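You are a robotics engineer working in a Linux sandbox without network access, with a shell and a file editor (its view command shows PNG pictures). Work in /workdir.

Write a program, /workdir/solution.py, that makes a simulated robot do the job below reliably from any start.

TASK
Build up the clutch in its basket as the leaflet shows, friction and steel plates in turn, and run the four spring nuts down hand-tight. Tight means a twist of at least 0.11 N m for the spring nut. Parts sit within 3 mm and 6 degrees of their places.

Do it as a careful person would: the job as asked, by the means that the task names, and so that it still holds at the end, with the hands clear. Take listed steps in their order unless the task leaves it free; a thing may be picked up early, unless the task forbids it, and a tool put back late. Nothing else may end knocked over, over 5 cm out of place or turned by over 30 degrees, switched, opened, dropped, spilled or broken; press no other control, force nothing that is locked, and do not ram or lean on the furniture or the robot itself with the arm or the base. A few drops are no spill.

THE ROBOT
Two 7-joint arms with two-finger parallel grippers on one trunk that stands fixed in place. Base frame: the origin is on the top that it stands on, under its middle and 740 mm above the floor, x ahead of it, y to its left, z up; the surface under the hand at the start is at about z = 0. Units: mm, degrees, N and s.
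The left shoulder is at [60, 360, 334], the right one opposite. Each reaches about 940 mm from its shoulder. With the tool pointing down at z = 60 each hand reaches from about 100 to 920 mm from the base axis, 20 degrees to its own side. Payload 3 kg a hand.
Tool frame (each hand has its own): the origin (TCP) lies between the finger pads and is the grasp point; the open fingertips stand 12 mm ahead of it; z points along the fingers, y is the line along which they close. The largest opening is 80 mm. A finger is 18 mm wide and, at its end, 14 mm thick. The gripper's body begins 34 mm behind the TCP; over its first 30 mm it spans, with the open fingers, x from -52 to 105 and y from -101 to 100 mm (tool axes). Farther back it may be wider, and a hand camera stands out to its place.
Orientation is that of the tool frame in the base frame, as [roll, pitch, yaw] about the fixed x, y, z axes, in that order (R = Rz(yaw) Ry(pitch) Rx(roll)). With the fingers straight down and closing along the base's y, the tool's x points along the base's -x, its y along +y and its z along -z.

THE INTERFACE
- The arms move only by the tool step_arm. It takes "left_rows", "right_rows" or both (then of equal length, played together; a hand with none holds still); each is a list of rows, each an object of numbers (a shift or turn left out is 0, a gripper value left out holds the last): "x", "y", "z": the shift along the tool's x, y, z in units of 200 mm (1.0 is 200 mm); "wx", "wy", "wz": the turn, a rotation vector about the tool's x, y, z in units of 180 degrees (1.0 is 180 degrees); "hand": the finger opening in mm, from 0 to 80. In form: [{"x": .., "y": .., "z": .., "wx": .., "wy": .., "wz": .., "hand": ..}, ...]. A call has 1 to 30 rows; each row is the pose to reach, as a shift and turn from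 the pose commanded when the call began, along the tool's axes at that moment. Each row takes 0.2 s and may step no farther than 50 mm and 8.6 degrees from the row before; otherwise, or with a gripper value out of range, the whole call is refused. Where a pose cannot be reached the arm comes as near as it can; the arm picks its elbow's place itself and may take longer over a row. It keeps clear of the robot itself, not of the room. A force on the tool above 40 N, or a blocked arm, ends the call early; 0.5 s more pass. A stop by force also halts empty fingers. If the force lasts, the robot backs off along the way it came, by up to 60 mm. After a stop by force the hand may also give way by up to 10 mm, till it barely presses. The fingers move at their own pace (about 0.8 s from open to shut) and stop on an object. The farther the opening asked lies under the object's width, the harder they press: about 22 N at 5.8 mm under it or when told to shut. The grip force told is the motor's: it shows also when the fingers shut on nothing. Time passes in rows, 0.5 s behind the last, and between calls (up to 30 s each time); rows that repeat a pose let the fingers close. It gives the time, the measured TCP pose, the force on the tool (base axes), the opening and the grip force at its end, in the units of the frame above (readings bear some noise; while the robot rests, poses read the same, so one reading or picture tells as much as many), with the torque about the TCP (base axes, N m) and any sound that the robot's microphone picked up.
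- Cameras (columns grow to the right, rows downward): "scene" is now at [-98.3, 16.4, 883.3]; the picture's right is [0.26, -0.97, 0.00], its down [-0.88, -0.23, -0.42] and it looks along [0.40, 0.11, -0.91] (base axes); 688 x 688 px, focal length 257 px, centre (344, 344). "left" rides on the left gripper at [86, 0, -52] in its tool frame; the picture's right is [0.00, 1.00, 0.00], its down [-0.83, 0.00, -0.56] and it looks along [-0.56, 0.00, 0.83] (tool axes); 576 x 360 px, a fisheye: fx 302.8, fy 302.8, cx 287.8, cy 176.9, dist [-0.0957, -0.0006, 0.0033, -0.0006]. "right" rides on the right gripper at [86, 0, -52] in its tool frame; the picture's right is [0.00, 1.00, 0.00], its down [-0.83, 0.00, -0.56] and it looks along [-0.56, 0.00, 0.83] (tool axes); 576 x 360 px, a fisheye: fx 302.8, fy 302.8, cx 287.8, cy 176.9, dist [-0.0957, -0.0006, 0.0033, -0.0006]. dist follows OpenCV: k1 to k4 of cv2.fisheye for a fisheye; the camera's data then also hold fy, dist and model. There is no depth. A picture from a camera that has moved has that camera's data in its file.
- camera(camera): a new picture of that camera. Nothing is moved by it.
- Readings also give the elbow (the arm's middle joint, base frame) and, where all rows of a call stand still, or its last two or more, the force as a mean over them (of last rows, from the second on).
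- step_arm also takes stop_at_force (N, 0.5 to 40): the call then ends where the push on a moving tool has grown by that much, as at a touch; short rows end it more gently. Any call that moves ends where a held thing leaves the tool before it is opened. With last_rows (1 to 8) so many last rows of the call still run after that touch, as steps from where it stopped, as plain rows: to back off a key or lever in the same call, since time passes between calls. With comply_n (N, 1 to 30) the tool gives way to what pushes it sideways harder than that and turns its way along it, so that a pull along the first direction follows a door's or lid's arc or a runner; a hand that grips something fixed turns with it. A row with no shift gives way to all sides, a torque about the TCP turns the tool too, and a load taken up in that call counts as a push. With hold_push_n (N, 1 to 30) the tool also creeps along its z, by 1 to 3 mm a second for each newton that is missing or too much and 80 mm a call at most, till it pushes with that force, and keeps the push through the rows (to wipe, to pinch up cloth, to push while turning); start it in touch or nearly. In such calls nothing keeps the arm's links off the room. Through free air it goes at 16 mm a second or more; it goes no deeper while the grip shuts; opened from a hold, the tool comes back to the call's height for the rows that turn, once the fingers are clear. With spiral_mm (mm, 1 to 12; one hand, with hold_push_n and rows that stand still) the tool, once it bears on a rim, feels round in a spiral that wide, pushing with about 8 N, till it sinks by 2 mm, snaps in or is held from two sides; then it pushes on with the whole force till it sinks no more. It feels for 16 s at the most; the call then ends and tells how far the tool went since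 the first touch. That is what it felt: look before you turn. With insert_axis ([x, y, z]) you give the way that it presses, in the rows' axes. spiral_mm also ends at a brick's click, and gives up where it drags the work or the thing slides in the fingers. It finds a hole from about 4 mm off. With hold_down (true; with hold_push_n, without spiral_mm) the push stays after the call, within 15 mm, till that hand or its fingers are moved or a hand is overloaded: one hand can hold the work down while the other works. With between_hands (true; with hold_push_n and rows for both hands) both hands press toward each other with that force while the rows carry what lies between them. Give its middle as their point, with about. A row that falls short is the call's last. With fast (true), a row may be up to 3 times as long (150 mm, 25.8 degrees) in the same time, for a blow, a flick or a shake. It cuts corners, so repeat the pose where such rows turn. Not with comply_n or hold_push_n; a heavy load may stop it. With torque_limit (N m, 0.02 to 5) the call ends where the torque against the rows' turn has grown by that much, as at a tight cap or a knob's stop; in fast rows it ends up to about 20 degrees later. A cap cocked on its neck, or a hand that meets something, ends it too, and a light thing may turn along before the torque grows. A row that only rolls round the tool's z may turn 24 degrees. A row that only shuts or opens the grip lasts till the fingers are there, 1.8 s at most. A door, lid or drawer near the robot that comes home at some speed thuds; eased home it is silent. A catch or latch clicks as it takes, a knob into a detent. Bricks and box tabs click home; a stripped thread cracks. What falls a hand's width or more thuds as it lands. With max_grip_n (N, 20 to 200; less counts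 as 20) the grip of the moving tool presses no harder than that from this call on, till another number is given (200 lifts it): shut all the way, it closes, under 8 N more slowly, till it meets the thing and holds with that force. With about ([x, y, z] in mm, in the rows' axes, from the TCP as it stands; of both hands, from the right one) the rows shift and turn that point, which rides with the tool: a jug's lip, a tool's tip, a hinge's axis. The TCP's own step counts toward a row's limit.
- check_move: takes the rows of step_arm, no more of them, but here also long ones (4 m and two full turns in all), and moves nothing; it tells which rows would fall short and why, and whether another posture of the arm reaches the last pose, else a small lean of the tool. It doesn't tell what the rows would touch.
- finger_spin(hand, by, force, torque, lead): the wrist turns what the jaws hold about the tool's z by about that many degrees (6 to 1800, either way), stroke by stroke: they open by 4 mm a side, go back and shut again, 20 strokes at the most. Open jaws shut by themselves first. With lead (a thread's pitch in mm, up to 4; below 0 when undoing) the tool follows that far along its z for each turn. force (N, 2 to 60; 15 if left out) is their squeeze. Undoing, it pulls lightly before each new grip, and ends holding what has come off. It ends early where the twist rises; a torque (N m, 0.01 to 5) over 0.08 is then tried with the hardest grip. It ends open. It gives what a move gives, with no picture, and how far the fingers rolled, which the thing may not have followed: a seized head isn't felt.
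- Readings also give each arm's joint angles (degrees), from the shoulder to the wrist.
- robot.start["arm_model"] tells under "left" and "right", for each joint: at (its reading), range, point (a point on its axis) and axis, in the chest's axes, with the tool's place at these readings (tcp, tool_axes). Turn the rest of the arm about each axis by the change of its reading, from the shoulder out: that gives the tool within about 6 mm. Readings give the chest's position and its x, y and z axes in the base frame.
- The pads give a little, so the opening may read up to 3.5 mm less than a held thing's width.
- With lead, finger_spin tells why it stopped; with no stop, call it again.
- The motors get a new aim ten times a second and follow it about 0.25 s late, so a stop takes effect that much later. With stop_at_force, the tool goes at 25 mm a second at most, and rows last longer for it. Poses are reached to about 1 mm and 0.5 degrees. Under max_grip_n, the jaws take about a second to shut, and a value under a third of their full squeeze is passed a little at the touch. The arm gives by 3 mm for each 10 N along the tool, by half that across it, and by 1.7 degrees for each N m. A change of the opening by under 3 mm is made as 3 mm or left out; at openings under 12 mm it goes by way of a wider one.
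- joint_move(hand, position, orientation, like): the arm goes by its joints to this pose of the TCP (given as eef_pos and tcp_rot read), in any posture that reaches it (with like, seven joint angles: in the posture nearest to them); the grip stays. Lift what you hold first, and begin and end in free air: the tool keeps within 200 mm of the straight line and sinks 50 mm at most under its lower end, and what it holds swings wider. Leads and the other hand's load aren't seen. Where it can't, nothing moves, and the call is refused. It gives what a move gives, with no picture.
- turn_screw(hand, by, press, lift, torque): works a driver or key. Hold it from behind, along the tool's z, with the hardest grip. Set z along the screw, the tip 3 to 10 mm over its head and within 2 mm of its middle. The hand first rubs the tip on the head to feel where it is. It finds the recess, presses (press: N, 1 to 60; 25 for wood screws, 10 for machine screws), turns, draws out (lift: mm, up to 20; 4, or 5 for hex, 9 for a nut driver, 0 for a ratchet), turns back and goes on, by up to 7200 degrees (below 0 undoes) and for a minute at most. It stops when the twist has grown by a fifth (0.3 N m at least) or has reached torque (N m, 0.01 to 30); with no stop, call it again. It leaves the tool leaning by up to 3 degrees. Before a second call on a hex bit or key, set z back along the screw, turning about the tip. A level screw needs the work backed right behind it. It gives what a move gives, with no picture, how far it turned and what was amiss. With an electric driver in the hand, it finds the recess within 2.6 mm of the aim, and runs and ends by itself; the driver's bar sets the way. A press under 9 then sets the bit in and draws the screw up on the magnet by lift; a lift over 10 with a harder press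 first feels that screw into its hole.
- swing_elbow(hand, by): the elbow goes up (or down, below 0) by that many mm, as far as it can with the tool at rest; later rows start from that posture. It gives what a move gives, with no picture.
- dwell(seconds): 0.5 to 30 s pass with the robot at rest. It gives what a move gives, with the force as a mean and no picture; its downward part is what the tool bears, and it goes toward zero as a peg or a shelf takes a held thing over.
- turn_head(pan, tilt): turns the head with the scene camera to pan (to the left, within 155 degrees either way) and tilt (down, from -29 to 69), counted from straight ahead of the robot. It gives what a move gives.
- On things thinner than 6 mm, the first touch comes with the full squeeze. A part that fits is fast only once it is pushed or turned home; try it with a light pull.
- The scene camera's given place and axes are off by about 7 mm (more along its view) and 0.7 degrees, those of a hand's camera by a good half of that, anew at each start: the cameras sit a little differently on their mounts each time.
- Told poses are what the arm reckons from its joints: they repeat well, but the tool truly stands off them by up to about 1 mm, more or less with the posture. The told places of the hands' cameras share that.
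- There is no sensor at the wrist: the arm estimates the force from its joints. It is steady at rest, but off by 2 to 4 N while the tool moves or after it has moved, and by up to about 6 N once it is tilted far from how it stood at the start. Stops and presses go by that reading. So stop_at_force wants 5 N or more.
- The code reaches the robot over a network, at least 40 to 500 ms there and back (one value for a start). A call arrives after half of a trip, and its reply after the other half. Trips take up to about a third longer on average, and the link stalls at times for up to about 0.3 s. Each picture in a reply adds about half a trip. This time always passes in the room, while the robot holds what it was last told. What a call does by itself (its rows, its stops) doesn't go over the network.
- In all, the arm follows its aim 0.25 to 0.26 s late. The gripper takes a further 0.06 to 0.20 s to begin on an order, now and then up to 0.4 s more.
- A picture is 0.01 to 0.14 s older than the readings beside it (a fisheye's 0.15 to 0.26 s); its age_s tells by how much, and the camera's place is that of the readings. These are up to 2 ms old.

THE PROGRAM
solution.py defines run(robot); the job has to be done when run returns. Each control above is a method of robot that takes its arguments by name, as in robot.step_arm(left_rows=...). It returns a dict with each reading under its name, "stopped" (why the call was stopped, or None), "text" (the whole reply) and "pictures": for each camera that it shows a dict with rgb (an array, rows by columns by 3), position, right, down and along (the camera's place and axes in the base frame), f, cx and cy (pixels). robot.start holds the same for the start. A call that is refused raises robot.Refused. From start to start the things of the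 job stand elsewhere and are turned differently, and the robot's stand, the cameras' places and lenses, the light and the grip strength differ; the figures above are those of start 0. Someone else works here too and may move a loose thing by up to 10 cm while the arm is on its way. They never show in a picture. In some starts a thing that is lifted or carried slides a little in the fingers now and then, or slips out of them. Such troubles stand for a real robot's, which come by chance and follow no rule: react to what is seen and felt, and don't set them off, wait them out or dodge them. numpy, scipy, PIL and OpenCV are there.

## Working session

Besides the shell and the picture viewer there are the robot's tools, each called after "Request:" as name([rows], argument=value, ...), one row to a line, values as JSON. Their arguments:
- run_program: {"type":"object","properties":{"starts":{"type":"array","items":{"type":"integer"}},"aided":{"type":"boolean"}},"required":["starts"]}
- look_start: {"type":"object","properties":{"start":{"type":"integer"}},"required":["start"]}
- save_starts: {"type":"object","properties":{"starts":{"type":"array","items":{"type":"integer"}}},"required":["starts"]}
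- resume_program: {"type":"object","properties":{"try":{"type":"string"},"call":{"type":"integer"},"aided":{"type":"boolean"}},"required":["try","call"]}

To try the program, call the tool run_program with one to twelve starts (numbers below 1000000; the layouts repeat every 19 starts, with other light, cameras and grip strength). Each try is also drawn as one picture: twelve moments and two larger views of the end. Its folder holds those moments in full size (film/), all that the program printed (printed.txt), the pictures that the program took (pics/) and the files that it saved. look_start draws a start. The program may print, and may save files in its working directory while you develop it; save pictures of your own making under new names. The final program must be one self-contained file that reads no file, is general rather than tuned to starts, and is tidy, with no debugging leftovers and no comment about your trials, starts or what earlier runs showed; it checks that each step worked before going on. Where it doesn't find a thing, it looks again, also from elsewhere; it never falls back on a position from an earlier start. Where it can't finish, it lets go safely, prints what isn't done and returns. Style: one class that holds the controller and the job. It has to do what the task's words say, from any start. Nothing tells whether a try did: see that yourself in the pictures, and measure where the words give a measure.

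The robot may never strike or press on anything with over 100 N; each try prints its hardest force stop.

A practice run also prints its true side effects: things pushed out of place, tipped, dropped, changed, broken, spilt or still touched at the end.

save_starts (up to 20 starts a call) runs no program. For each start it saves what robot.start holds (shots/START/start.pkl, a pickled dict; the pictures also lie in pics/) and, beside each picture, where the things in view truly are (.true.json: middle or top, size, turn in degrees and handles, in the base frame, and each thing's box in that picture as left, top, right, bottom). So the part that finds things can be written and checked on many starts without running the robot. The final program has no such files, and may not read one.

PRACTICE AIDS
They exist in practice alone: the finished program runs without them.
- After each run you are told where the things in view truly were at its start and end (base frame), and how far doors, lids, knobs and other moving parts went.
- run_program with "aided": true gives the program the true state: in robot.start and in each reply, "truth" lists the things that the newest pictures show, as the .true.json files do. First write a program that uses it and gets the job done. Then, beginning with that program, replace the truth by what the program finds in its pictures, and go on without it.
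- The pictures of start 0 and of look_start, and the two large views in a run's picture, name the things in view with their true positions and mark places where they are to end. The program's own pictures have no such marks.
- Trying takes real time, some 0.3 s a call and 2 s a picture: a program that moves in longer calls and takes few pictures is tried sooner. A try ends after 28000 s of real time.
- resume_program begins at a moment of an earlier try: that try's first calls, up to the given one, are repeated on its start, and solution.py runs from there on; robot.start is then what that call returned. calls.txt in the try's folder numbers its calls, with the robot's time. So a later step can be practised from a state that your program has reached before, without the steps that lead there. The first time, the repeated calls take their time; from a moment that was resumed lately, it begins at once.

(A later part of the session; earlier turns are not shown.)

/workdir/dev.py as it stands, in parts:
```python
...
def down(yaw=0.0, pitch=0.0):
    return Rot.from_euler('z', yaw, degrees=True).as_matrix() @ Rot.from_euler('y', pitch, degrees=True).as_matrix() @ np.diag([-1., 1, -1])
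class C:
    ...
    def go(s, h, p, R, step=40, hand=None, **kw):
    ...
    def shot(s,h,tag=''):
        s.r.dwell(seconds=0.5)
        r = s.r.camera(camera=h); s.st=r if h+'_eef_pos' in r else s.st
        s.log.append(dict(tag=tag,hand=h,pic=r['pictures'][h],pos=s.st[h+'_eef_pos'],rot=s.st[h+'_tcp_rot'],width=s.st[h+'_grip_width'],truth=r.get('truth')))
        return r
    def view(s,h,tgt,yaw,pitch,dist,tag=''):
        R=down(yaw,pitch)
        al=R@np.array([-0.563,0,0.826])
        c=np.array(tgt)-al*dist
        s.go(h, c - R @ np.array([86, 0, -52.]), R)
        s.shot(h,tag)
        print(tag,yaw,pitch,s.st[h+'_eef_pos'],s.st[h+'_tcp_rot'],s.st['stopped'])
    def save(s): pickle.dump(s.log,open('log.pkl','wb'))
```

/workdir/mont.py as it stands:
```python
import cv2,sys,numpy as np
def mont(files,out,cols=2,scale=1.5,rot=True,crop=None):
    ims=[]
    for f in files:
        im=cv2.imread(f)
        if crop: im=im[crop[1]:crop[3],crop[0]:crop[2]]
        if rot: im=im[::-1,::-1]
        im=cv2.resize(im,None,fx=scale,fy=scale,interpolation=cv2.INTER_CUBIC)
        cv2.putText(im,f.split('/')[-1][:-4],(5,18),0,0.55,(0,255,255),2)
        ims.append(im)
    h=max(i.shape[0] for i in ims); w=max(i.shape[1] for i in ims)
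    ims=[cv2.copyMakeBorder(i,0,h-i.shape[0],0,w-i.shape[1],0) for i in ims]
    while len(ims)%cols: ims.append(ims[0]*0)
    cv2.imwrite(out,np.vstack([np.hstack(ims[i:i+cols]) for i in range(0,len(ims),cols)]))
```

View /workdir/v/a.png

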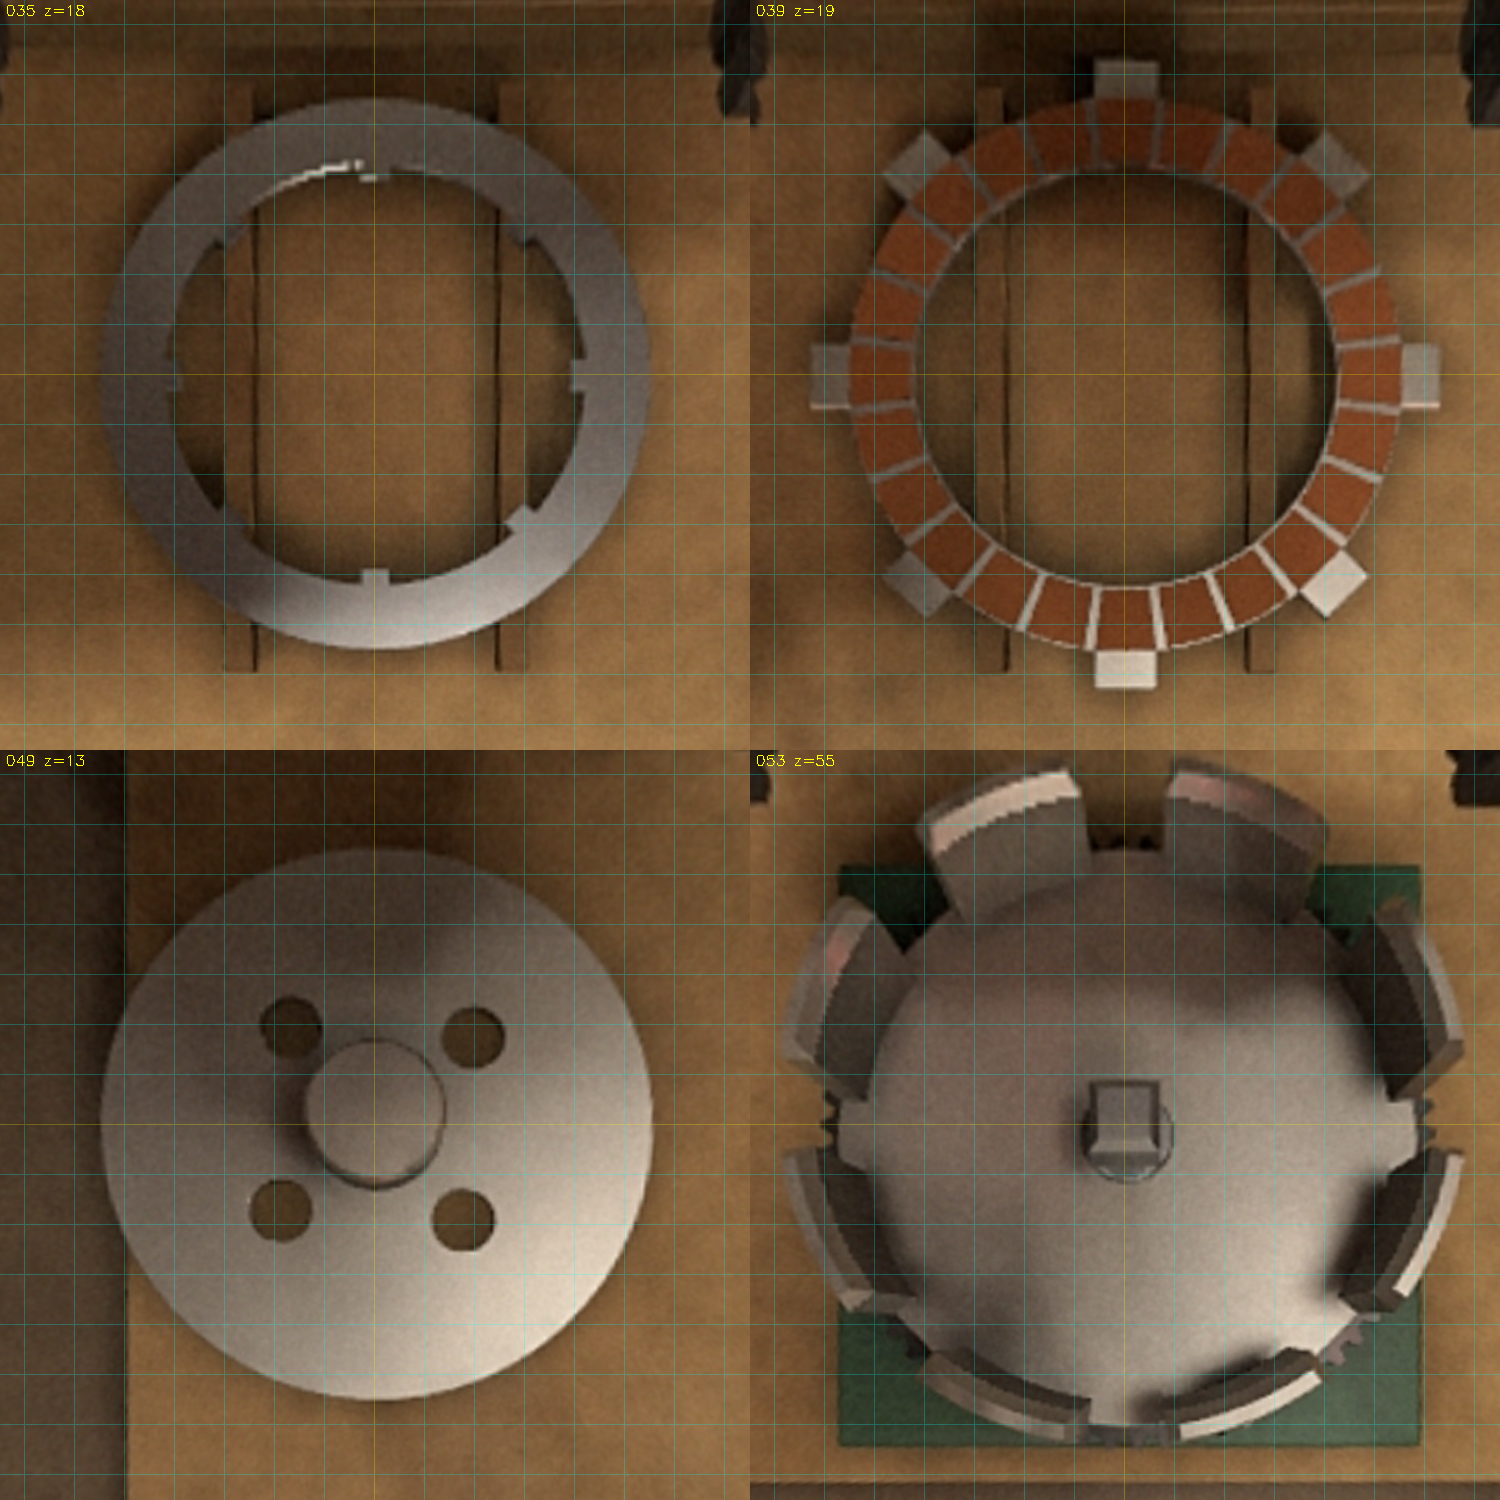

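View /workdir/v/b.png

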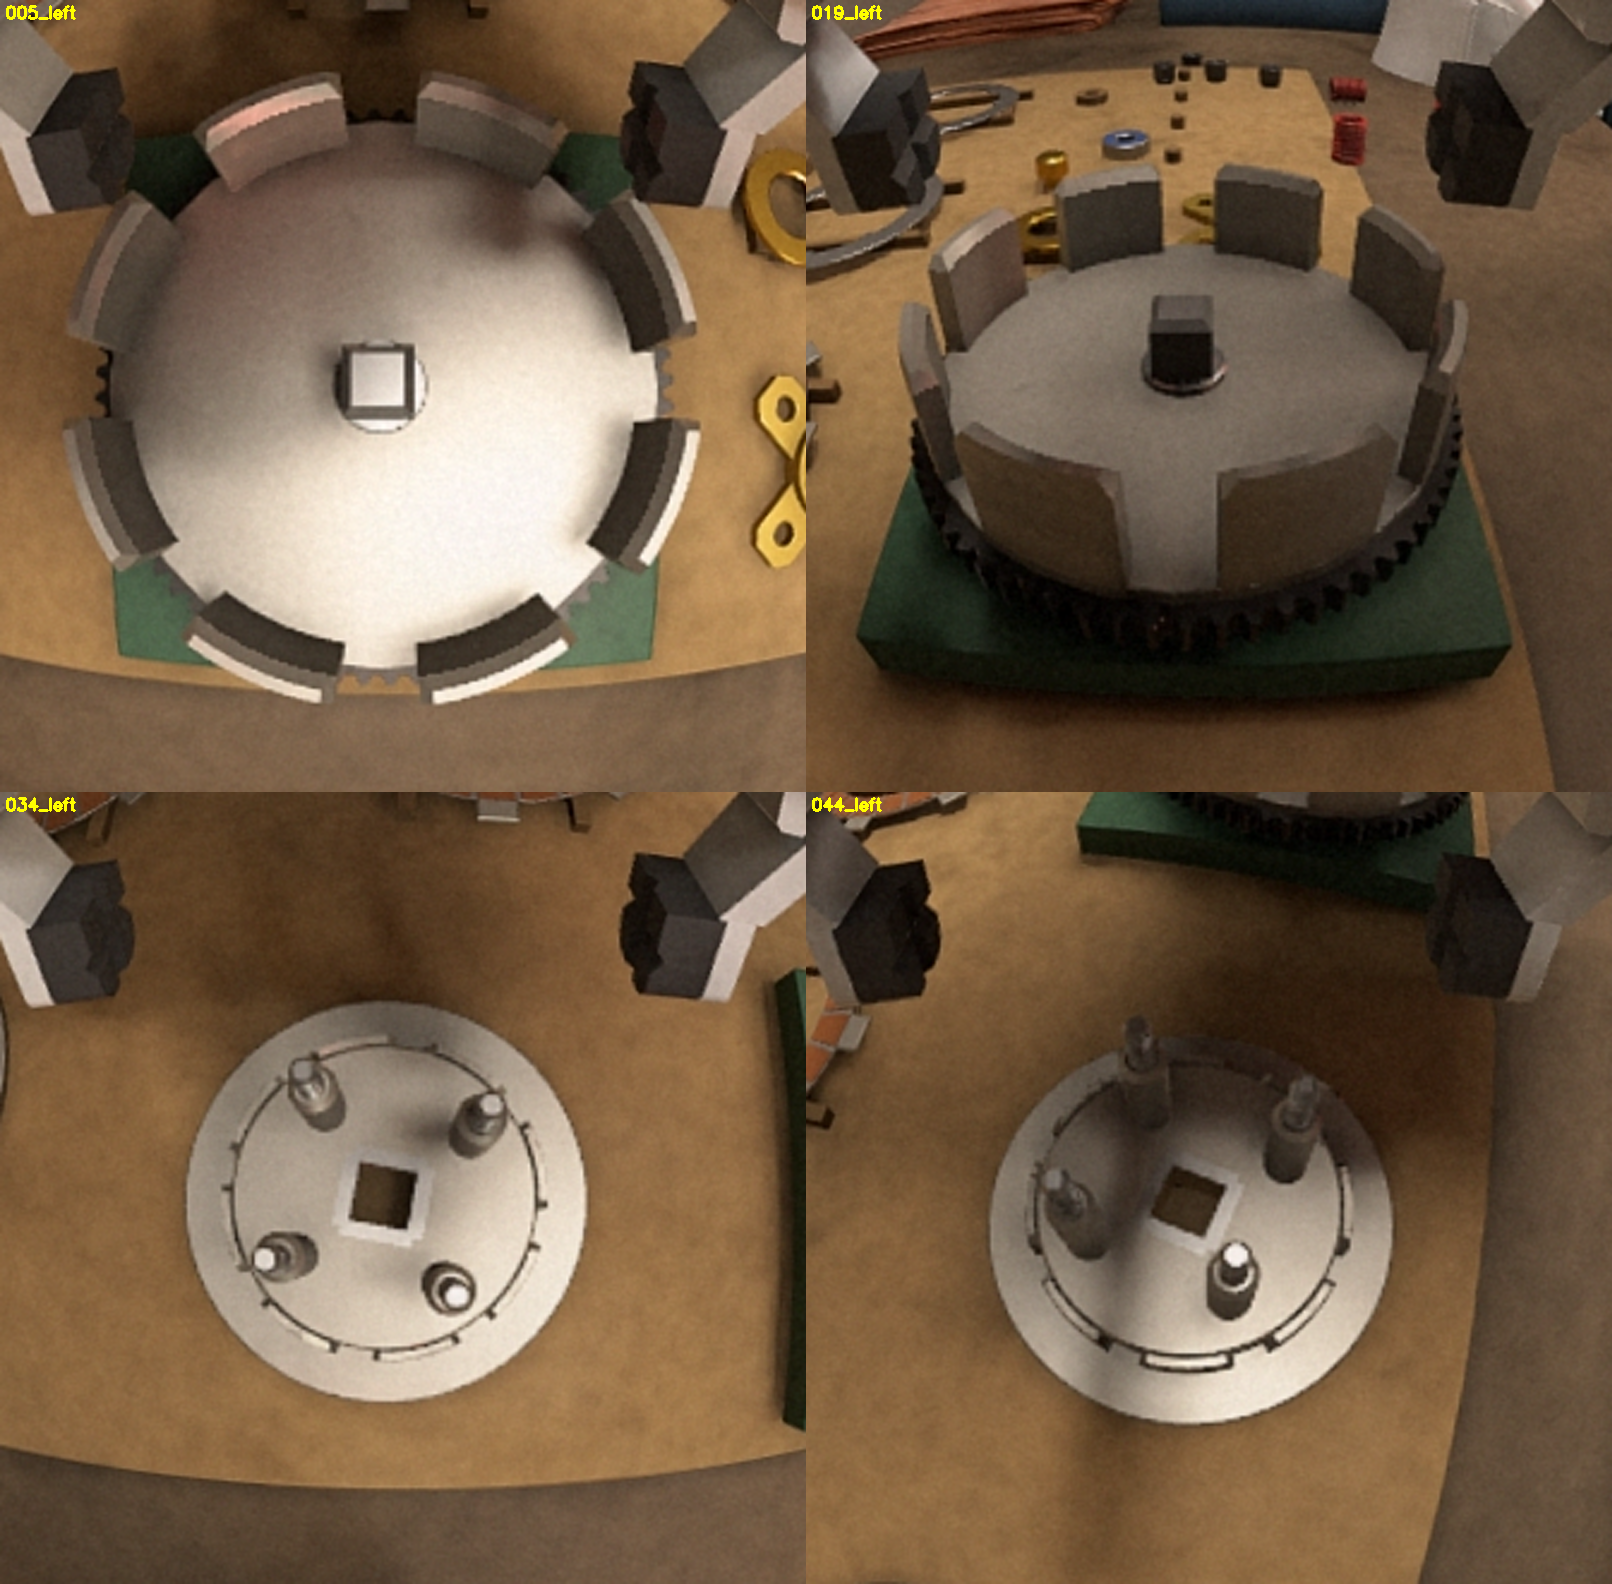

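```bash
cd /workdir; cat > kin.py <<'EOF'
import numpy as np
from scipy.spatial.transform import Rotation as Rot
def rotm(axis,a):
    x,y,z=axis; K=np.array([[0,-z,y],[z,0,-x],[-y,x,0]]); return np.eye(3)+np.sin(a)*K+(1-np.cos(a))*K@K
class Arm:
    def __init__(s,st,h):
        m=st['arm_model'][h]; c=np.array(st['chest position'])
        s.at=np.array(m['at']); s.rng=np.array(m['range']); s.pt=np.array(m['point'])+c; s.ax=np.array(m['axis']); s.ax/=np.linalg.norm(s.ax,axis=1,keepdims=True)
        s.tcp=np.array(m['tcp'])+c; u,_,vt=np.linalg.svd(np.array(m['tool_axes']).T); s.R=u@vt
    def fk(s,q):
        R=np.eye(3); t=np.zeros(3); P=[];A=[]
        for i in range(7):
            P.append(R@s.pt[i]+t); A.append(R@s.ax[i])
            Ri=rotm(s.ax[i],np.radians(q[i]-s.at[i])); t=t+R@(s.pt[i]-Ri@s.pt[i]); R=R@Ri
        return R@s.tcp+t,R@s.R,np.array(P),np.array(A)
    def ik(s,p,R,q0,pref,w=np.array([1,.3,1,0,1,.3,.1]),iters=80):
        q=np.array(q0,float)
        for it in range(iters):
            pp,RR,P,A=s.fk(q)
            e=np.r_[(p-pp)/300,Rot.from_matrix(R@RR.T).as_rotvec()]
            J=np.vstack([np.cross(A,pp-P).T/300,A.T])
            Ji=J.T@np.linalg.inv(J@J.T+1e-4*np.eye(6))
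            g=np.radians(w*(pref-q))
            g+=np.radians(np.clip(s.rng[:,0]+12-q,0,None)-np.clip(q-s.rng[:,1]+12,0,None))*np.array([8,8,8,20,8,8,8])*.5
            dq=Ji@e+(np.eye(7)-Ji@J)@g*(0.3 if it<iters-10 else 0)
            dq*=min(1,0.3/max(abs(dq).max(),1e-9))
            q=np.clip(q+np.degrees(dq),s.rng[:,0]+2,s.rng[:,1]-2)
        pp,RR,_,_=s.fk(q)
        return q,np.linalg.norm(p-pp)+300*np.linalg.norm(Rot.from_matrix(R@RR.T).as_rotvec())
EOF
python3 -c "
from kin import *
from dev import down
import pickle
np.set_printoptions(precision=1,suppress=True,linewidth=150)
st=pickle.load(open('shots/0/start.pkl','rb'))
a=Arm(st,'left')
p,R,P,A=a.fk([-29.7, -98.4, 97.5, 160.4, 82.1, 97.1, -76.2]); print(p,Rot.from_matrix(R).as_euler('xyz',degrees=True),P[3])
pref=np.array([0,0,0,130,0,50,-45.])
for tgt,yaw,pitch in [((282,130,60),0,0),((282,130,60),-45,0),((282,130,60),-90,0),((282,130,60),45,0),((232,130,60),-45,0),((460,290,25),0,0),((460,450,25),0,0),((410,290,25),0,0),((460,-190,25),0,0),((55,-239,15),-90,0),((207,433,22),26,0),((207,433,22),26,20),((207,433,22),26,30),((207,433,22),26,38),((203,310,60),-20,30),((282,323,60),0,0)]:
    b=np.degrees(np.arctan2(tgt[1]-360,tgt[0]-60)); pr=pref.copy(); pr[0]=-b
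    q,e=a.ik(np.array(tgt,float),down(yaw,pitch),pr,pr); print(tgt,yaw,pitch,q,round(e,2),a.fk(q)[2][3])
"
```

```text
[290.1 202.2 100. ] [177.  -17.5 116.4] [-169.6  135.   277. ]
(282, 130, 60) 0 0 [ 48.3   5.4  -1.8 169.    1.7   5.7  44.9] 0.0 [136.1 278.5 640.8]
(282, 130, 60) -45 0 [ 47.2   5.4  -0.9 169.    0.8   5.7   0.4] 0.0 [136.8 279.2 640.8]
(282, 130, 60) -90 0 [ 46.1   5.4  -0.  168.9   0.    5.7 -44. ] 0.0 [137.5 279.8 640.8]
(282, 130, 60) 45 0 [ 49.5   5.4  -2.7 169.    2.5   5.7  89.3] 0.0 [135.5 277.9 640.8]
(232, 130, 60) -45 0 [ 54.2   2.4  -0.8 172.    0.6   3.2   7.8] 39.2 [116.7 283.4 646.3]
(460, 290, 25) 0 0 [ 11.6  20.2  -1.  152.3   2.7   7.5   8. ] 0.0 [243.1 324.2 602. ]
(460, 450, 25) 0 0 [-11.7  20.5  -0.6 151.7   1.5   7.8 -13.8] 0.0 [243.8 399.2 601.1]
(410, 290, 25) 0 0 [ 12.7  16.9  -0.5 160.7   3.5   2.4   8.8] 0.0 [226.9 323.3 612.2]
(460, -190, 25) 0 0 [55.8 48.2 -2.  93.8  2.5 38.1 52.5] 0.0 [225.6 121.5 483.2]
(55, -239, 15) -90 0 [ 91.6  39.2  -1.  113.9   1.4  27.   -0.5] 0.0 [ 54.2  96.6 526.7]
(207, 433, 22) 26 0 [-21.  -97.    2.5 172.    2.5  84.1   2.4] 484.04 [-240.9  240.7  377.2]
(207, 433, 22) 26 20 [-26.    3.4  -0.4 172.   -0.4  15.1   0. ] 152.43 [150.6 405.  644.5]
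(207, 433, 22) 26 30 [-25.6   8.8  -0.6 172.   -0.   26.9  -0.2] 37.13 [176.7 417.  633.6]
(207, 433, 22) 26 38 [-25.6  12.3  -0.6 168.9   0.   36.7  -0.2] 0.0 [193.4 424.9 624.9]
(203, 310, 60) -20 30 [ 19.   -6.7   0.5 172.   -0.3  37.6  -0.2] 111.62 [102.5 344.7 657.4]
(282, 323, 60) 0 0 [  9.4 -14.8   2.6 172.    5.6   6.5   6.3] 260.78 [ 58.5 356.7 660.5]
```

```bash
cd /workdir; cat >> kin.py <<'EOF'

def angle_about(axis,u,v):
    u=u-axis*(axis@u); v=v-axis*(axis@v)
    return np.arctan2(axis@np.cross(u,v),u@v)
def two_turns(a1,a2,u,v):
    """angles (t1,t2) with rot(a1,t1) rot(a2,t2) u = v"""
    c=a1@a2; al=(c*(a2@u)-a1@v)/(c*c-1); be=(c*(a1@v)-a2@u)/(c*c-1); n=np.cross(a1,a2)
    g2=(u@u-al*al-be*be-2*al*be*c)/(n@n)
    if g2<0: return []
    out=[]
    for g in (np.sqrt(g2),-np.sqrt(g2)):
        m=al*a1+be*a2+g*n; out.append((angle_about(a1,m,v),angle_about(a2,u,m)))
    return out
def solutions(s,p,R,q7s):
    S,E,W=s.pt[0],s.pt[3],s.pt[4]; out=[]
    for q7 in q7s:
        R7=rotm(s.ax[6],np.radians(q7-s.at[6])); R6=R@s.R.T@R7.T
        w=p+R6@(W-s.pt[6]-R7@(s.tcp-s.pt[6]))
        u,v=W-E,S-E; c=(u@u+v@v-np.sum((w-S)**2))/2/np.linalg.norm(u)/np.linalg.norm(v)
        if abs(c)>1: continue
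        t0=angle_about(s.ax[3],u,v); t4=t0-np.sign(t0)*np.arccos(c); R4=rotm(s.ax[3],t4)
        for t5,t6 in two_turns(s.ax[4],s.ax[5],R6.T@(S-w),R4.T@(S-E)+E-W):
            R3=R6@(R4@rotm(s.ax[4],t5)@rotm(s.ax[5],t6)).T
            for t1,t2 in two_turns(s.ax[0],s.ax[1],s.ax[2],R3@s.ax[2]):
                M=(rotm(s.ax[0],t1)@rotm(s.ax[1],t2)).T@R3
                t3=angle_about(s.ax[2],s.ax[3],M@s.ax[3])
                q=s.at+np.degrees([t1,t2,t3,t4,t5,t6,0]); mid=s.rng.mean(1)
                q=(q-mid+180)%360-180+mid; q[6]=q7
                if np.all(q>s.rng[:,0]) and np.all(q<s.rng[:,1]): out.append(q)
    return out
EOF
cat > t1.py <<'EOF'
from kin import *
from dev import down
import pickle,time
np.set_printoptions(precision=0,suppress=True,linewidth=150)
st=pickle.load(open('shots/0/start.pkl','rb'))
for h,tgt,yaw,pitch in [('left',(232,130,60),-45,0),('left',(207,433,25),26,0),('left',(207,433,130),26,0),('right',(55,-239,15),90+180,0)]:
    a=Arm(st,h); t=time.time()
    S=solutions(a,np.array(tgt,float),down(yaw,pitch),np.arange(-205,119,12.))
    print(h,tgt,len(S),time.time()-t)
    for q in S:
        p,R,P,A=a.fk(q)
        if P[3][2]>520 and abs(q[2])<90: print('  ',q,'err %.2f'%np.linalg.norm(p-tgt),P[3],P[4])
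EOF
python3 t1.py
```

```text
left (232, 130, 60) 27 0.014815568923950195
   [  73.   20.  -27.  146. -151.  -19. -205.] err 0.02 [147. 203. 607.] [315. 100. 267.]
   [  66.   19.  -17.  144. -162.  -18. -193.] err 0.01 [155. 208. 607.] [307.  83. 267.]
   [  37.   19.   22.  145.  157.  -19. -145.] err 0.01 [182. 229. 607.] [247.  43. 267.]
   [  30.   20.   32.  146.  147.  -19. -133.] err 0.02 [190. 236. 606.] [229.  42. 267.]
   [  22.   22.   42.  148.  136.  -21. -121.] err 0.02 [201. 245. 605.] [211.  45. 267.]
   [  13.   25.   53.  151.  124.  -24. -109.] err 0.03 [218. 257. 600.] [193.  51. 267.]
   [  3.  31.  63. 153. 112. -29. -97.] err 0.03 [250. 277. 586.] [178.  61. 267.]
   [135.  13. -63. 169.  65.  13. -37.] err 0.04 [ 37. 233. 634.] [145. 142. 267.]
   [117.   7. -50. 171.  48.   7. -25.] err 0.03 [ 76. 252. 642.] [149. 160. 267.]
   [ 97.   4. -34. 173.  31.   4. -13.] err 0.02 [ 95. 265. 644.] [157. 177. 267.]
   [ 22.   3.  25. 174. -22.   4.  23.] err 0.01 [133. 294. 645.] [199. 212. 267.]
   [ -0.   5.  42. 172. -39.   5.  35.] err 0.02 [149. 305. 643.] [217. 217. 267.]
   [-19.   9.  56. 170. -55.   9.  47.] err 0.03 [171. 326. 639.] [235. 218. 267.]
   [-37.  19.  70. 167. -73.  19.  59.] err 0.04 [212. 378. 622.] [253. 215. 267.]
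left (207, 433, 25) 12 0.018244028091430664
   [ -35.   16.    0.  164. -164.    0. -205.] err 0.00 [195. 455. 616.] [262. 501. 232.]
   [ -13.   15.   -1.  165.  157.    1. -145.] err 0.00 [219. 399. 617.] [294. 419. 232.]
   [  -6.   15.   -4.  167.  149.    2. -133.] err 0.00 [220. 383. 618.] [289. 402. 232.]
   [   3.   15.   -9.  168.  142.    4. -121.] err 0.01 [219. 364. 619.] [281. 385. 232.]
   [  17.   15.  -18.  170.  134.    6. -109.] err 0.01 [216. 340. 620.] [269. 371. 232.]
   [ 35.  16. -32. 173. 127.  10. -97.] err 0.02 [211. 307. 619.] [255. 359. 232.]
   [ -90.   16.   33.  173. -126.   11.   95.] err 0.02 [105. 515. 618.] [175. 515. 232.]
   [ -71.   15.   19.  171. -133.    7.  107.] err 0.01 [136. 499. 620.] [193. 520. 232.]
left (207, 433, 130) 9 0.013388633728027344
   [ -68.  -13.   33.  168. -163.  -24. -205.] err 0.02 [101. 342. 657.] [262. 501. 337.]
   [  13.  -12.  -32.  168.  164.  -24. -157.] err 0.02 [ 71. 403. 658.] [295. 438. 337.]
   [  27.  -15.  -42.  169.  155.  -25. -145.] err 0.03 [ 63. 420. 655.] [294. 419. 337.]
   [  37.  -19.  -49.  170.  146.  -27. -133.] err 0.03 [ 56. 442. 650.] [289. 402. 337.]
   [  46.  -24.  -55.  172.  137.  -30. -121.] err 0.03 [ 48. 469. 641.] [281. 385. 337.]
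right (55, -239, 15) 7 0.0173337459564209
   [  52.   17.   16.  173. -152.   10.  -49.] err 0.00 [ 144. -212.  613.] [ 121. -181.  222.]
   [  64.   17.   11.  172. -159.    9.  -37.] err 0.00 [ 121. -202.  613.] [ 108. -169.  222.]
   [115.  17.  -8. 171. 162.   8.  35.] err 0.00 [  -2. -202.  613.] [   5. -167.  222.]
   [126.  17. -13. 172. 156.   9.  47.] err 0.01 [ -23. -212.  613.] [  -9. -179.  222.]
   [138.  17. -19. 173. 150.  11.  59.] err 0.01 [ -46. -227.  613.] [ -20. -194.  222.]
```

```bash
cd /workdir; cat > solution.py <<'EOF'
import sys; sys.path.insert(0,'/workdir')
from dev import *
from kin import *
np.set_printoptions(precision=1,suppress=True,linewidth=150)
def run(robot):
    c = C(robot); A={h:Arm(robot.start,h) for h in ('left','right')}
    def show(h,t=''):
        s=c.st; print(t,s['time_s'],s[h+'_eef_pos'],s[h+'_tcp_rot'],s[h+'_joint angles'],s[h+'_contact_force'],s['stopped'] or '',[v for k,v in s.items() if 'reach' in k] or '')
    def jm(h,p,R,q):
        try:
            c.st=robot.joint_move(hand=h,position=list(map(float,p)),orientation=Rot.from_matrix(R).as_euler('xyz',degrees=True).tolist(),like=list(map(float,q))); show(h,'jm')
        except robot.Refused as e: print('REF',e)
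    h='right'
    for p,R in [((282,130,130),down(0)),((282,130,100),down(0))]:
        c.go(h,p,R); show(h,'go')
        for k in range(2):
            c.st=robot.dwell(seconds=0.5); show(h,'dw')
        for k in range(3):
            c.go(h,p,R); show(h,'cor')
    for k in range(4):
        c.st=robot.step_arm(right_rows=[{'x':0.2/200}]); show(h,'0.2')
    c.st=robot.step_arm(right_rows=[{}]); show(h,'0')
    c.go(h,(400,-400,300),down())
    h='left'
    r=robot.check_move(left_rows=[{'x':1.5,'z':1.5}]); print({k:v for k,v in r.items() if k not in('pictures',)})
    p=np.array([207,433,130.]); R=down(26)
    q=[s for s in solutions(A[h],p,R,[-157]) if abs(s[2])<90][0]; print(q)
    jm(h,p,R,q)
    for z in (100,70,40,130):
        c.go(h,(207,433,z),R); show(h,'go')
    c.go(h,(232,130,130),down(0)); show(h,'go')
    c.go(h,(232,130,100),down(0)); show(h,'go')
EOF
```

```text
(no output)
```

Request:
run_program(starts=[0])

```text
start 0: the program ran to its end; ended at 33 s after 26 calls; force stops 0; side effects: none; picture: runs/004_start0/film.png
truly, at the start (base frame, mm): thrust washer middle [340.0, 5.0, 18.0], turned -90.0 degrees; clutch hub middle [282.0, 323.0, 39.0], turned 170.0 degrees; friction plate middle [460.0, 450.0, 18.0], turned -90.0 degrees; steel plate middle [460.0, -30.0, 17.0], turned -90.0 degrees; friction plate middle [460.0, 290.0, 18.0], turned -90.0 degrees; steel plate middle [460.0, -190.0, 17.0], turned -90.0 degrees; friction plate middle [460.0, 130.0, 18.0], turned -90.0 degrees; pressure plate middle [318.0, 498.0, 17.0], turned 87.0 degrees; lifter plate middle [260.0, -5.0, 14.0], turned -90.0 degrees; clutch spring middle [203.0, -92.0, 21.0], turned -116.0 degrees; clutch spring middle [102.0, -231.0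, 12.0], turned -36.0 degrees; clutch spring middle [178.0, -234.0, 9.0], turned 90.0 degrees; clutch spring middle [105.0, -126.0, 12.0], turned -68.0 degrees; release bearing middle [321.0, -99.0, 14.0], turned -180.0 degrees; push pin middle [352.0, -55.0, 18.0], turned -16.0 degrees; spring nut middle [309.0, -243.0, 17.0], turned -23.0 degrees
truly, at the end (base frame, mm): thrust washer middle [340.0, 5.0, 18.0], turned -90.0 degrees; clutch hub middle [282.0, 323.0, 39.0], turned 170.0 degrees; friction plate middle [460.0, 450.0, 18.0], turned -90.0 degrees; steel plate middle [460.0, -30.0, 17.0], turned -90.0 degrees; friction plate middle [460.0, 290.0, 18.0], turned -90.0 degrees; steel plate middle [460.0, -190.0, 17.0], turned -90.0 degrees; friction plate middle [460.0, 130.0, 18.0], turned -90.0 degrees; pressure plate middle [318.0, 498.0, 17.0], turned 87.0 degrees; lifter plate middle [260.0, -5.0, 14.0], turned -90.0 degrees; clutch spring middle [203.0, -92.0, 21.0], turned -116.0 degrees; clutch spring middle [102.0, -231.0, 12.0], turned -36.0 degrees; clutch spring middle [178.0, -234.0, 9.0], turned 90.0 degrees; clutch spring middle [105.0, -126.0, 12.0], turned -68.0 degrees; release bearing middle [321.0, -99.0, 14.0], turned -180.0 degrees; push pin middle [352.0, -55.0, 18.0], turned -16.0 degrees; spring nut middle [309.0, -243.0, 17.0], turned -23.0 degrees
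40.4, 22.9, 23.8, 129.2, -17.8, 30.9, 78.0] [-0.6, -0.1, 2.0]  
0.2 17.0 [282.4, 129.7, 99.4] [180.0, 0.0, -180.0] [40.4, 22.9, 23.9, 129.3, -17.8, 30.9, 78.0] [-0.3, -0.7, 1.1]  
0.2 17.9 [282.4, 129.7, 99.4] [180.0, 0.0, -180.0] [40.4, 22.9, 23.9, 129.3, -17.8, 30.9, 78.0] [-0.3, -0.6, 1.1]  
0.2 18.8 [281.6, 130.2, 99.7] [180.0, 0.0, -179.9] [40.5, 22.9, 23.9, 129.2, -17.9, 30.9, 78.1] [0.2, -1.6, 1.5]  
0.2 19.8 [281.9, 130.0, 99.7] [180.0, 0.0, -180.0] [40.5, 22.9, 23.9, 129.3, -17.8, 30.9, 78.1] [0.0, -1.2, 1.6]  
0 20.7 [281.8, 130.0, 99.7] [180.0, 0.0, -180.0] [40.5, 22.9, 23.9, 129.3, -17.8, 30.9, 78.1] [0.1, -1.3, 1.5]  
{'stopped': None, 'text': 'left hand would fall short: row 1 (row 1: joint 4 at its end (1 is at the shoulder); short by 90.0 mm and 0.0 degrees; no clear posture reaches the last pose from here; it does with the tool turned by [0.0, 15.0, 0.0] degrees about the base axes)', 'left hand would fall short': 'row 1 (row 1: joint 4 at its end (1 is at the shoulder); short by 90.0 mm and 0.0 degrees; no clear posture reaches the last pose from here; it does with the tool turned by [0.0, 15.0, 0.0] degrees about the base axes)'}
[  13.2  -12.3  -32.   167.9  163.5  -23.5 -157. ]
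REF it found no way there; nothing moved
go 28.6 [323.5, 379.3, 187.2] [-179.9, 0.3, -163.2] [-50.5, -63.1, 62.1, 173.9, 59.9, 65.8, -27.9] [1.2, -1.2, -0.6]  ["row 8 (row 8: the arm would meet the robot's body; short by 6.0 mm and 0.0 degrees)"]
go 29.5 [323.4, 378.9, 187.2] [-179.9, 0.2, -163.2] [-50.4, -63.1, 62.1, 173.9, 59.7, 65.9, -27.9] [1.5, -0.3, -0.3]  ["row 1 (row 1: the arm would meet the robot's body; short by 35.0 mm and 2.0 degrees)"]
go 30.4 [323.2, 379.7, 186.1] [-179.9, 0.3, -163.3] [-51.4, -64.3, 63.2, 173.8, 61.0, 67.0, -28.8] [1.6, -0.2, -0.4]  ["row 1 (row 1: the arm would meet the robot's body; short by 38.0 mm and 2.0 degrees)"]
go 31.3 [323.2, 379.8, 186.1] [-179.9, 0.3, -163.3] [-51.4, -64.3, 63.2, 173.9, 61.0, 67.0, -28.8] [1.6, -0.2, -0.3]  ["row 1 (row 1: the arm would meet the robot's body; short by 35.0 mm and 2.0 degrees)"]
go 32.3 [323.2, 379.8, 186.1] [-179.9, 0.3, -163.3] [-51.4, -64.3, 63.2, 173.9, 61.0, 67.0, -28.8] [1.6, -0.2, -0.2]  ["row 1 (row 1: the arm would meet the robot's body; short by 39.0 mm and 2.0 degrees)"]
go 33.2 [323.2, 379.8, 186.1] [-179.9, 0.3, -163.3] [-51.4, -64.3, 63.2, 173.8, 61.0, 67.0, -28.8] [1.8, -0.3, -0.3]  ["row 1 (row 1: the arm would meet the robot's body; short by 40.0 mm and 2.0 degrees)"]
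```

```bash
cd /workdir; head -13 runs/004_start0/printed.txt; python3 -c "
from mont import *
import glob
fs=sorted(glob.glob('runs/004_start0/film/*.png')); print(cv2.imread(fs[0]).shape)
mont([fs[5],fs[-1]],'v/a.png',2,2.0,False,(100,150,520,520))"
```

```text
go 3.8 [281.7, 129.3, 130.1] [180.0, 0.0, -180.0] [38.7, 18.7, 26.2, 129.8, -14.5, 34.2, 75.7] [0.2, -0.8, -0.3]  
dw 5.0 [281.7, 129.3, 130.1] [180.0, 0.0, -180.0] [38.7, 18.7, 26.2, 129.8, -14.5, 34.2, 75.7] [0.2, -0.8, -0.2]  
dw 6.3 [281.7, 129.3, 130.1] [180.0, 0.0, -180.0] [38.7, 18.7, 26.2, 129.8, -14.5, 34.2, 75.7] [0.1, -0.9, -0.2]  
cor 8.0 [282.5, 130.4, 130.1] [180.0, 0.0, -180.0] [38.8, 18.9, 26.1, 129.5, -14.6, 34.4, 75.8] [-0.2, -1.3, 1.0]  
cor 8.9 [281.6, 130.3, 130.1] [180.0, 0.0, -180.0] [38.8, 18.8, 26.1, 129.6, -14.6, 34.3, 75.9] [0.3, -1.4, 1.4]  
cor 9.8 [281.5, 129.2, 130.0] [180.0, 0.0, -180.0] [38.7, 18.7, 26.1, 129.8, -14.5, 34.2, 75.7] [0.2, -0.4, 1.9]  
go 10.8 [282.2, 130.7, 100.3] [180.0, 0.0, -180.0] [40.5, 22.9, 23.9, 129.1, -17.8, 31.1, 78.0] [-0.6, 0.2, 0.7]  
dw 12.0 [282.3, 130.4, 99.6] [180.0, 0.0, -180.0] [40.5, 23.0, 23.8, 129.2, -17.9, 30.9, 78.1] [-0.1, -0.6, 1.1]  
dw 13.2 [282.3, 130.4, 99.5] [180.0, 0.0, -180.0] [40.5, 23.0, 23.9, 129.2, -17.9, 30.9, 78.1] [-0.2, -0.6, 1.0]  
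cor 14.2 [282.2, 130.4, 100.5] [180.0, 0.0, -180.0] [40.4, 22.8, 23.9, 129.2, -17.8, 31.0, 78.0] [-0.4, -0.9, 2.4]  
cor 15.1 [281.7, 129.5, 100.4] [179.9, 0.0, -180.0] [40.4, 22.7, 23.9, 129.4, -17.8, 30.8, 78.0] [-0.5, 0.7, 3.1]  
cor 16.0 [282.5, 129.7, 99.1] [180.0, 0.0, -180.0] [40.4, 22.9, 23.8, 129.2, -17.8, 30.9, 78.0] [-0.6, -0.1, 2.0]  
0.2 17.0 [282.4, 129.7, 99.4] [180.0, 0.0, -180.0] [40.4, 22.9, 23.9, 129.3, -17.8, 30.9, 78.0] [-0.3, -0.7, 1.1]  
(400, 640, 3)
```

View /workdir/v/a.png

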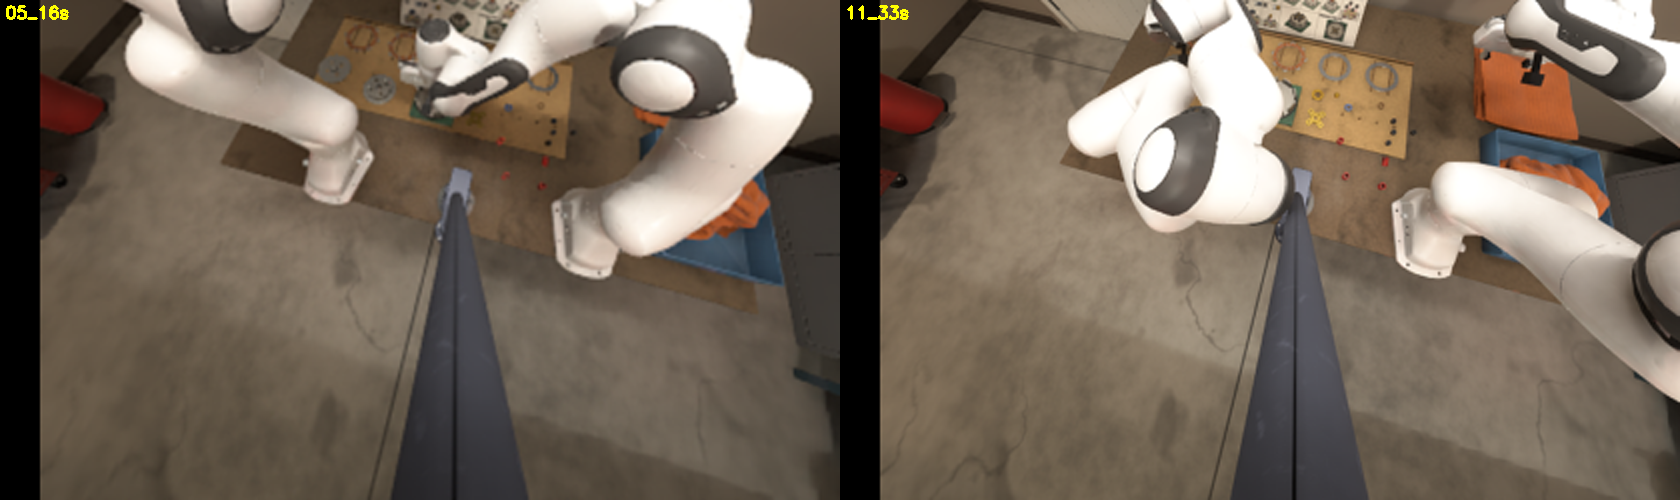

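```bash
cd /workdir; cat > solution.py <<'EOF'
import sys; sys.path.insert(0,'/workdir')
from dev import *
from kin import *
def run(robot):
    c = C(robot); h='right'
    c.go('left',[400,600,400],down())
    for tag,t,d in [('basket',(282,130,40),160)]:
        for yaw,p in [(65,30),(20,10),(-30,0),(110,10),(65,-25)]:
            c.view(h,t,yaw,p,d+(25 if p<0 else 0),tag)
    for yaw,p in [(70,20),(70,0),(70,-25),(30,-20),(110,-20)]:
        c.view(h,(282,323,35),yaw,p,160,'hub')
    c.go(h,(300,100,200),down(70))
    for tag,t in [('washer',(340,-20,19)),('lifter',(260,-5,15)),('bear',(330,-80,15))]:
        for yaw,p in [(60,25),(60,-5),(100,-20)]:
            c.view(h,t,yaw,p,122 if p>-10 else 130,tag)
    c.go(h,(400,-200,200),down(30))
    c.go(h,(350,-500,300),down(0))
    h='left'
    c.go(h,(400,0,300),down(-60))
    for tag,t in [('nut',(290,-243,17)),('spring',(203,-92,21)),('lying',(178,-234,9))]:
        for yaw,p in [(-70,25),(-70,-5),(-110,-20)]:
            c.view(h,t,yaw,p,122 if p>-10 else 135,tag)
    c.go(h,(400,50,200),down(-60))
    for w in (80,50,20,0):
        c.go(h,(380,50,80),down(-60),hand=w); c.shot(h,'finger')
    c.save()
EOF
```

```text
(no output)
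```

Request:
run_program(starts=[0])

```text
start 0: the program ran to its end; ended at 133 s after 102 calls; force stops 0; side effects: none; picture: runs/005_start0/film.png
truly, at the start (base frame, mm): thrust washer middle [340.0, 5.0, 18.0], turned -90.0 degrees; clutch hub middle [282.0, 323.0, 39.0], turned 170.0 degrees; friction plate middle [460.0, 450.0, 18.0], turned -90.0 degrees; steel plate middle [460.0, -30.0, 17.0], turned -90.0 degrees; friction plate middle [460.0, 290.0, 18.0], turned -90.0 degrees; steel plate middle [460.0, -190.0, 17.0], turned -90.0 degrees; friction plate middle [460.0, 130.0, 18.0], turned -90.0 degrees; pressure plate middle [318.0, 498.0, 17.0], turned 87.0 degrees; lifter plate middle [260.0, -5.0, 14.0], turned -90.0 degrees; clutch spring middle [203.0, -92.0, 21.0], turned -116.0 degrees; clutch spring middle [102.0, -231.0, 12.0], turned -36.0 degrees; clutch spring middle [178.0, -234.0, 9.0], turned 90.0 degrees; clutch spring middle [105.0, -126.0, 12.0], turned -68.0 degrees; release bearing middle [321.0, -99.0, 14.0], turned -180.0 degrees; push pin middle [352.0, -55.0, 18.0], turned -16.0 degrees; spring nut middle [309.0, -243.0, 17.0], turned -23.0 degrees
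truly, at the end (base frame, mm): thrust washer middle [340.0, 5.0, 18.0], turned -90.0 degrees; clutch hub middle [282.0, 323.0, 39.0], turned 170.0 degrees; friction plate middle [460.0, 450.0, 18.0], turned -90.0 degrees; steel plate middle [460.0, -30.0, 17.0], turned -90.0 degrees; friction plate middle [460.0, 290.0, 18.0], turned -90.0 degrees; steel plate middle [460.0, -190.0, 17.0], turned -90.0 degrees; friction plate middle [460.0, 130.0, 18.0], turned -90.0 degrees; pressure plate middle [318.0, 498.0, 17.0], turned 87.0 degrees; lifter plate middle [260.0, -5.0, 14.0], turned -90.0 degrees; clutch spring middle [203.0, -92.0, 21.0], turned -116.0 degrees; clutch spring middle [102.0, -231.0, 12.0], turned -36.0 degrees; clutch spring middle [178.0, -234.0, 9.0], turned 90.0 degrees; clutch spring middle [105.0, -126.0, 12.0], turned -68.0 degrees; release bearing middle [321.0, -99.0, 14.0], turned -180.0 degrees; push pin middle [352.0, -55.0, 18.0], turned -16.0 degrees; spring nut middle [236.0, -177.0, 17.0], turned -31.0 degrees
basket 65 30 [297.9, 163.5, 111.6] [-179.7, -30.2, -115.0] None
basket 20 10 [291.0, 133.0, 120.2] [179.5, -10.0, -160.1] None
basket -30 0 [279.0, 132.5, 119.5] [-179.7, 0.0, 149.8] None
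basket 110 10 [278.3, 139.0, 119.1] [-179.8, -10.1, -69.8] None
basket 65 -25 [256.2, 75.8, 123.7] [179.4, 25.1, -115.4] None
hub 70 20 [289.1, 338.2, 111.5] [-179.7, -18.8, -110.1] None
hub 70 0 [280.8, 319.4, 116.0] [-179.7, -0.2, -110.1] None
hub 70 -25 [269.4, 287.2, 104.6] [-180.0, 25.1, -109.9] None
hub 30 -20 [255.0, 307.8, 110.1] [179.7, 19.9, -150.4] None
hub 110 -20 [293.2, 294.3, 109.4] [-179.8, 20.1, -69.6] None
washer 60 25 [358.3, 11.2, 55.6] [180.0, -25.2, -120.0] None
washer 60 -5 [346.4, -8.9, 69.4] [-179.8, 5.4, -119.9] None
washer 100 -20 [341.0, -26.0, 75.7] [179.9, 19.8, -79.9] None
lifter 60 25 [278.1, 26.3, 52.3] [-180.0, -25.0, -120.2] None
lifter 60 -5 [266.6, 6.3, 64.8] [-179.9, 4.9, -120.3] None
lifter 100 -20 [261.0, -11.8, 71.9] [-180.0, 20.3, -79.6] None
bear 60 25 [348.5, -49.0, 50.8] [179.9, -25.0, -120.3] None
bear 60 -5 [336.9, -68.7, 66.0] [179.9, 4.9, -120.0] None
bear 100 -20 [331.0, -87.6, 71.3] [-179.7, 19.8, -79.7] None
nut -70 25 [302.3, -276.8, 53.7] [180.0, -25.1, 110.1] None
nut -70 -5 [294.2, -255.2, 67.2] [179.9, 5.1, 109.9] None
nut -110 -20 [293.2, -233.9, 76.2] [-179.9, 20.0, 69.7] None
spring -70 25 [214.7, -125.5, 58.1] [180.0, -25.1, 110.4] None
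spring -70 -5 [207.5, -104.4, 71.2] [-179.8, 5.2, 109.7] None
spring -110 -20 [206.8, -82.0, 80.5] [179.8, 19.6, 70.0] None
lying -70 25 [195.5, -218.2, 54.8] [-176.6, -13.4, 99.0] None
lying -70 -5 [195.0, -219.4, 55.0] [-176.7, -12.3, 99.5] None
lying -110 -20 [181.3, -223.8, 68.8] [180.0, 19.9, 69.9] None
```

```bash
cd /workdir; python3 -c "
from mont import *
import glob
fs=sorted(glob.glob('runs/005_start0/pics/*.png'))[3:]
mont([fs[i] for i in (7,12,15,18,21,24)],'v/a.png',3,2.2,True,(168,70,408,290))
mont([fs[i] for i in (13,16,19,22,28,30)],'v/b.png',3,2.2,True,(150,100,430,340))
"
```

```text
(no output)
```

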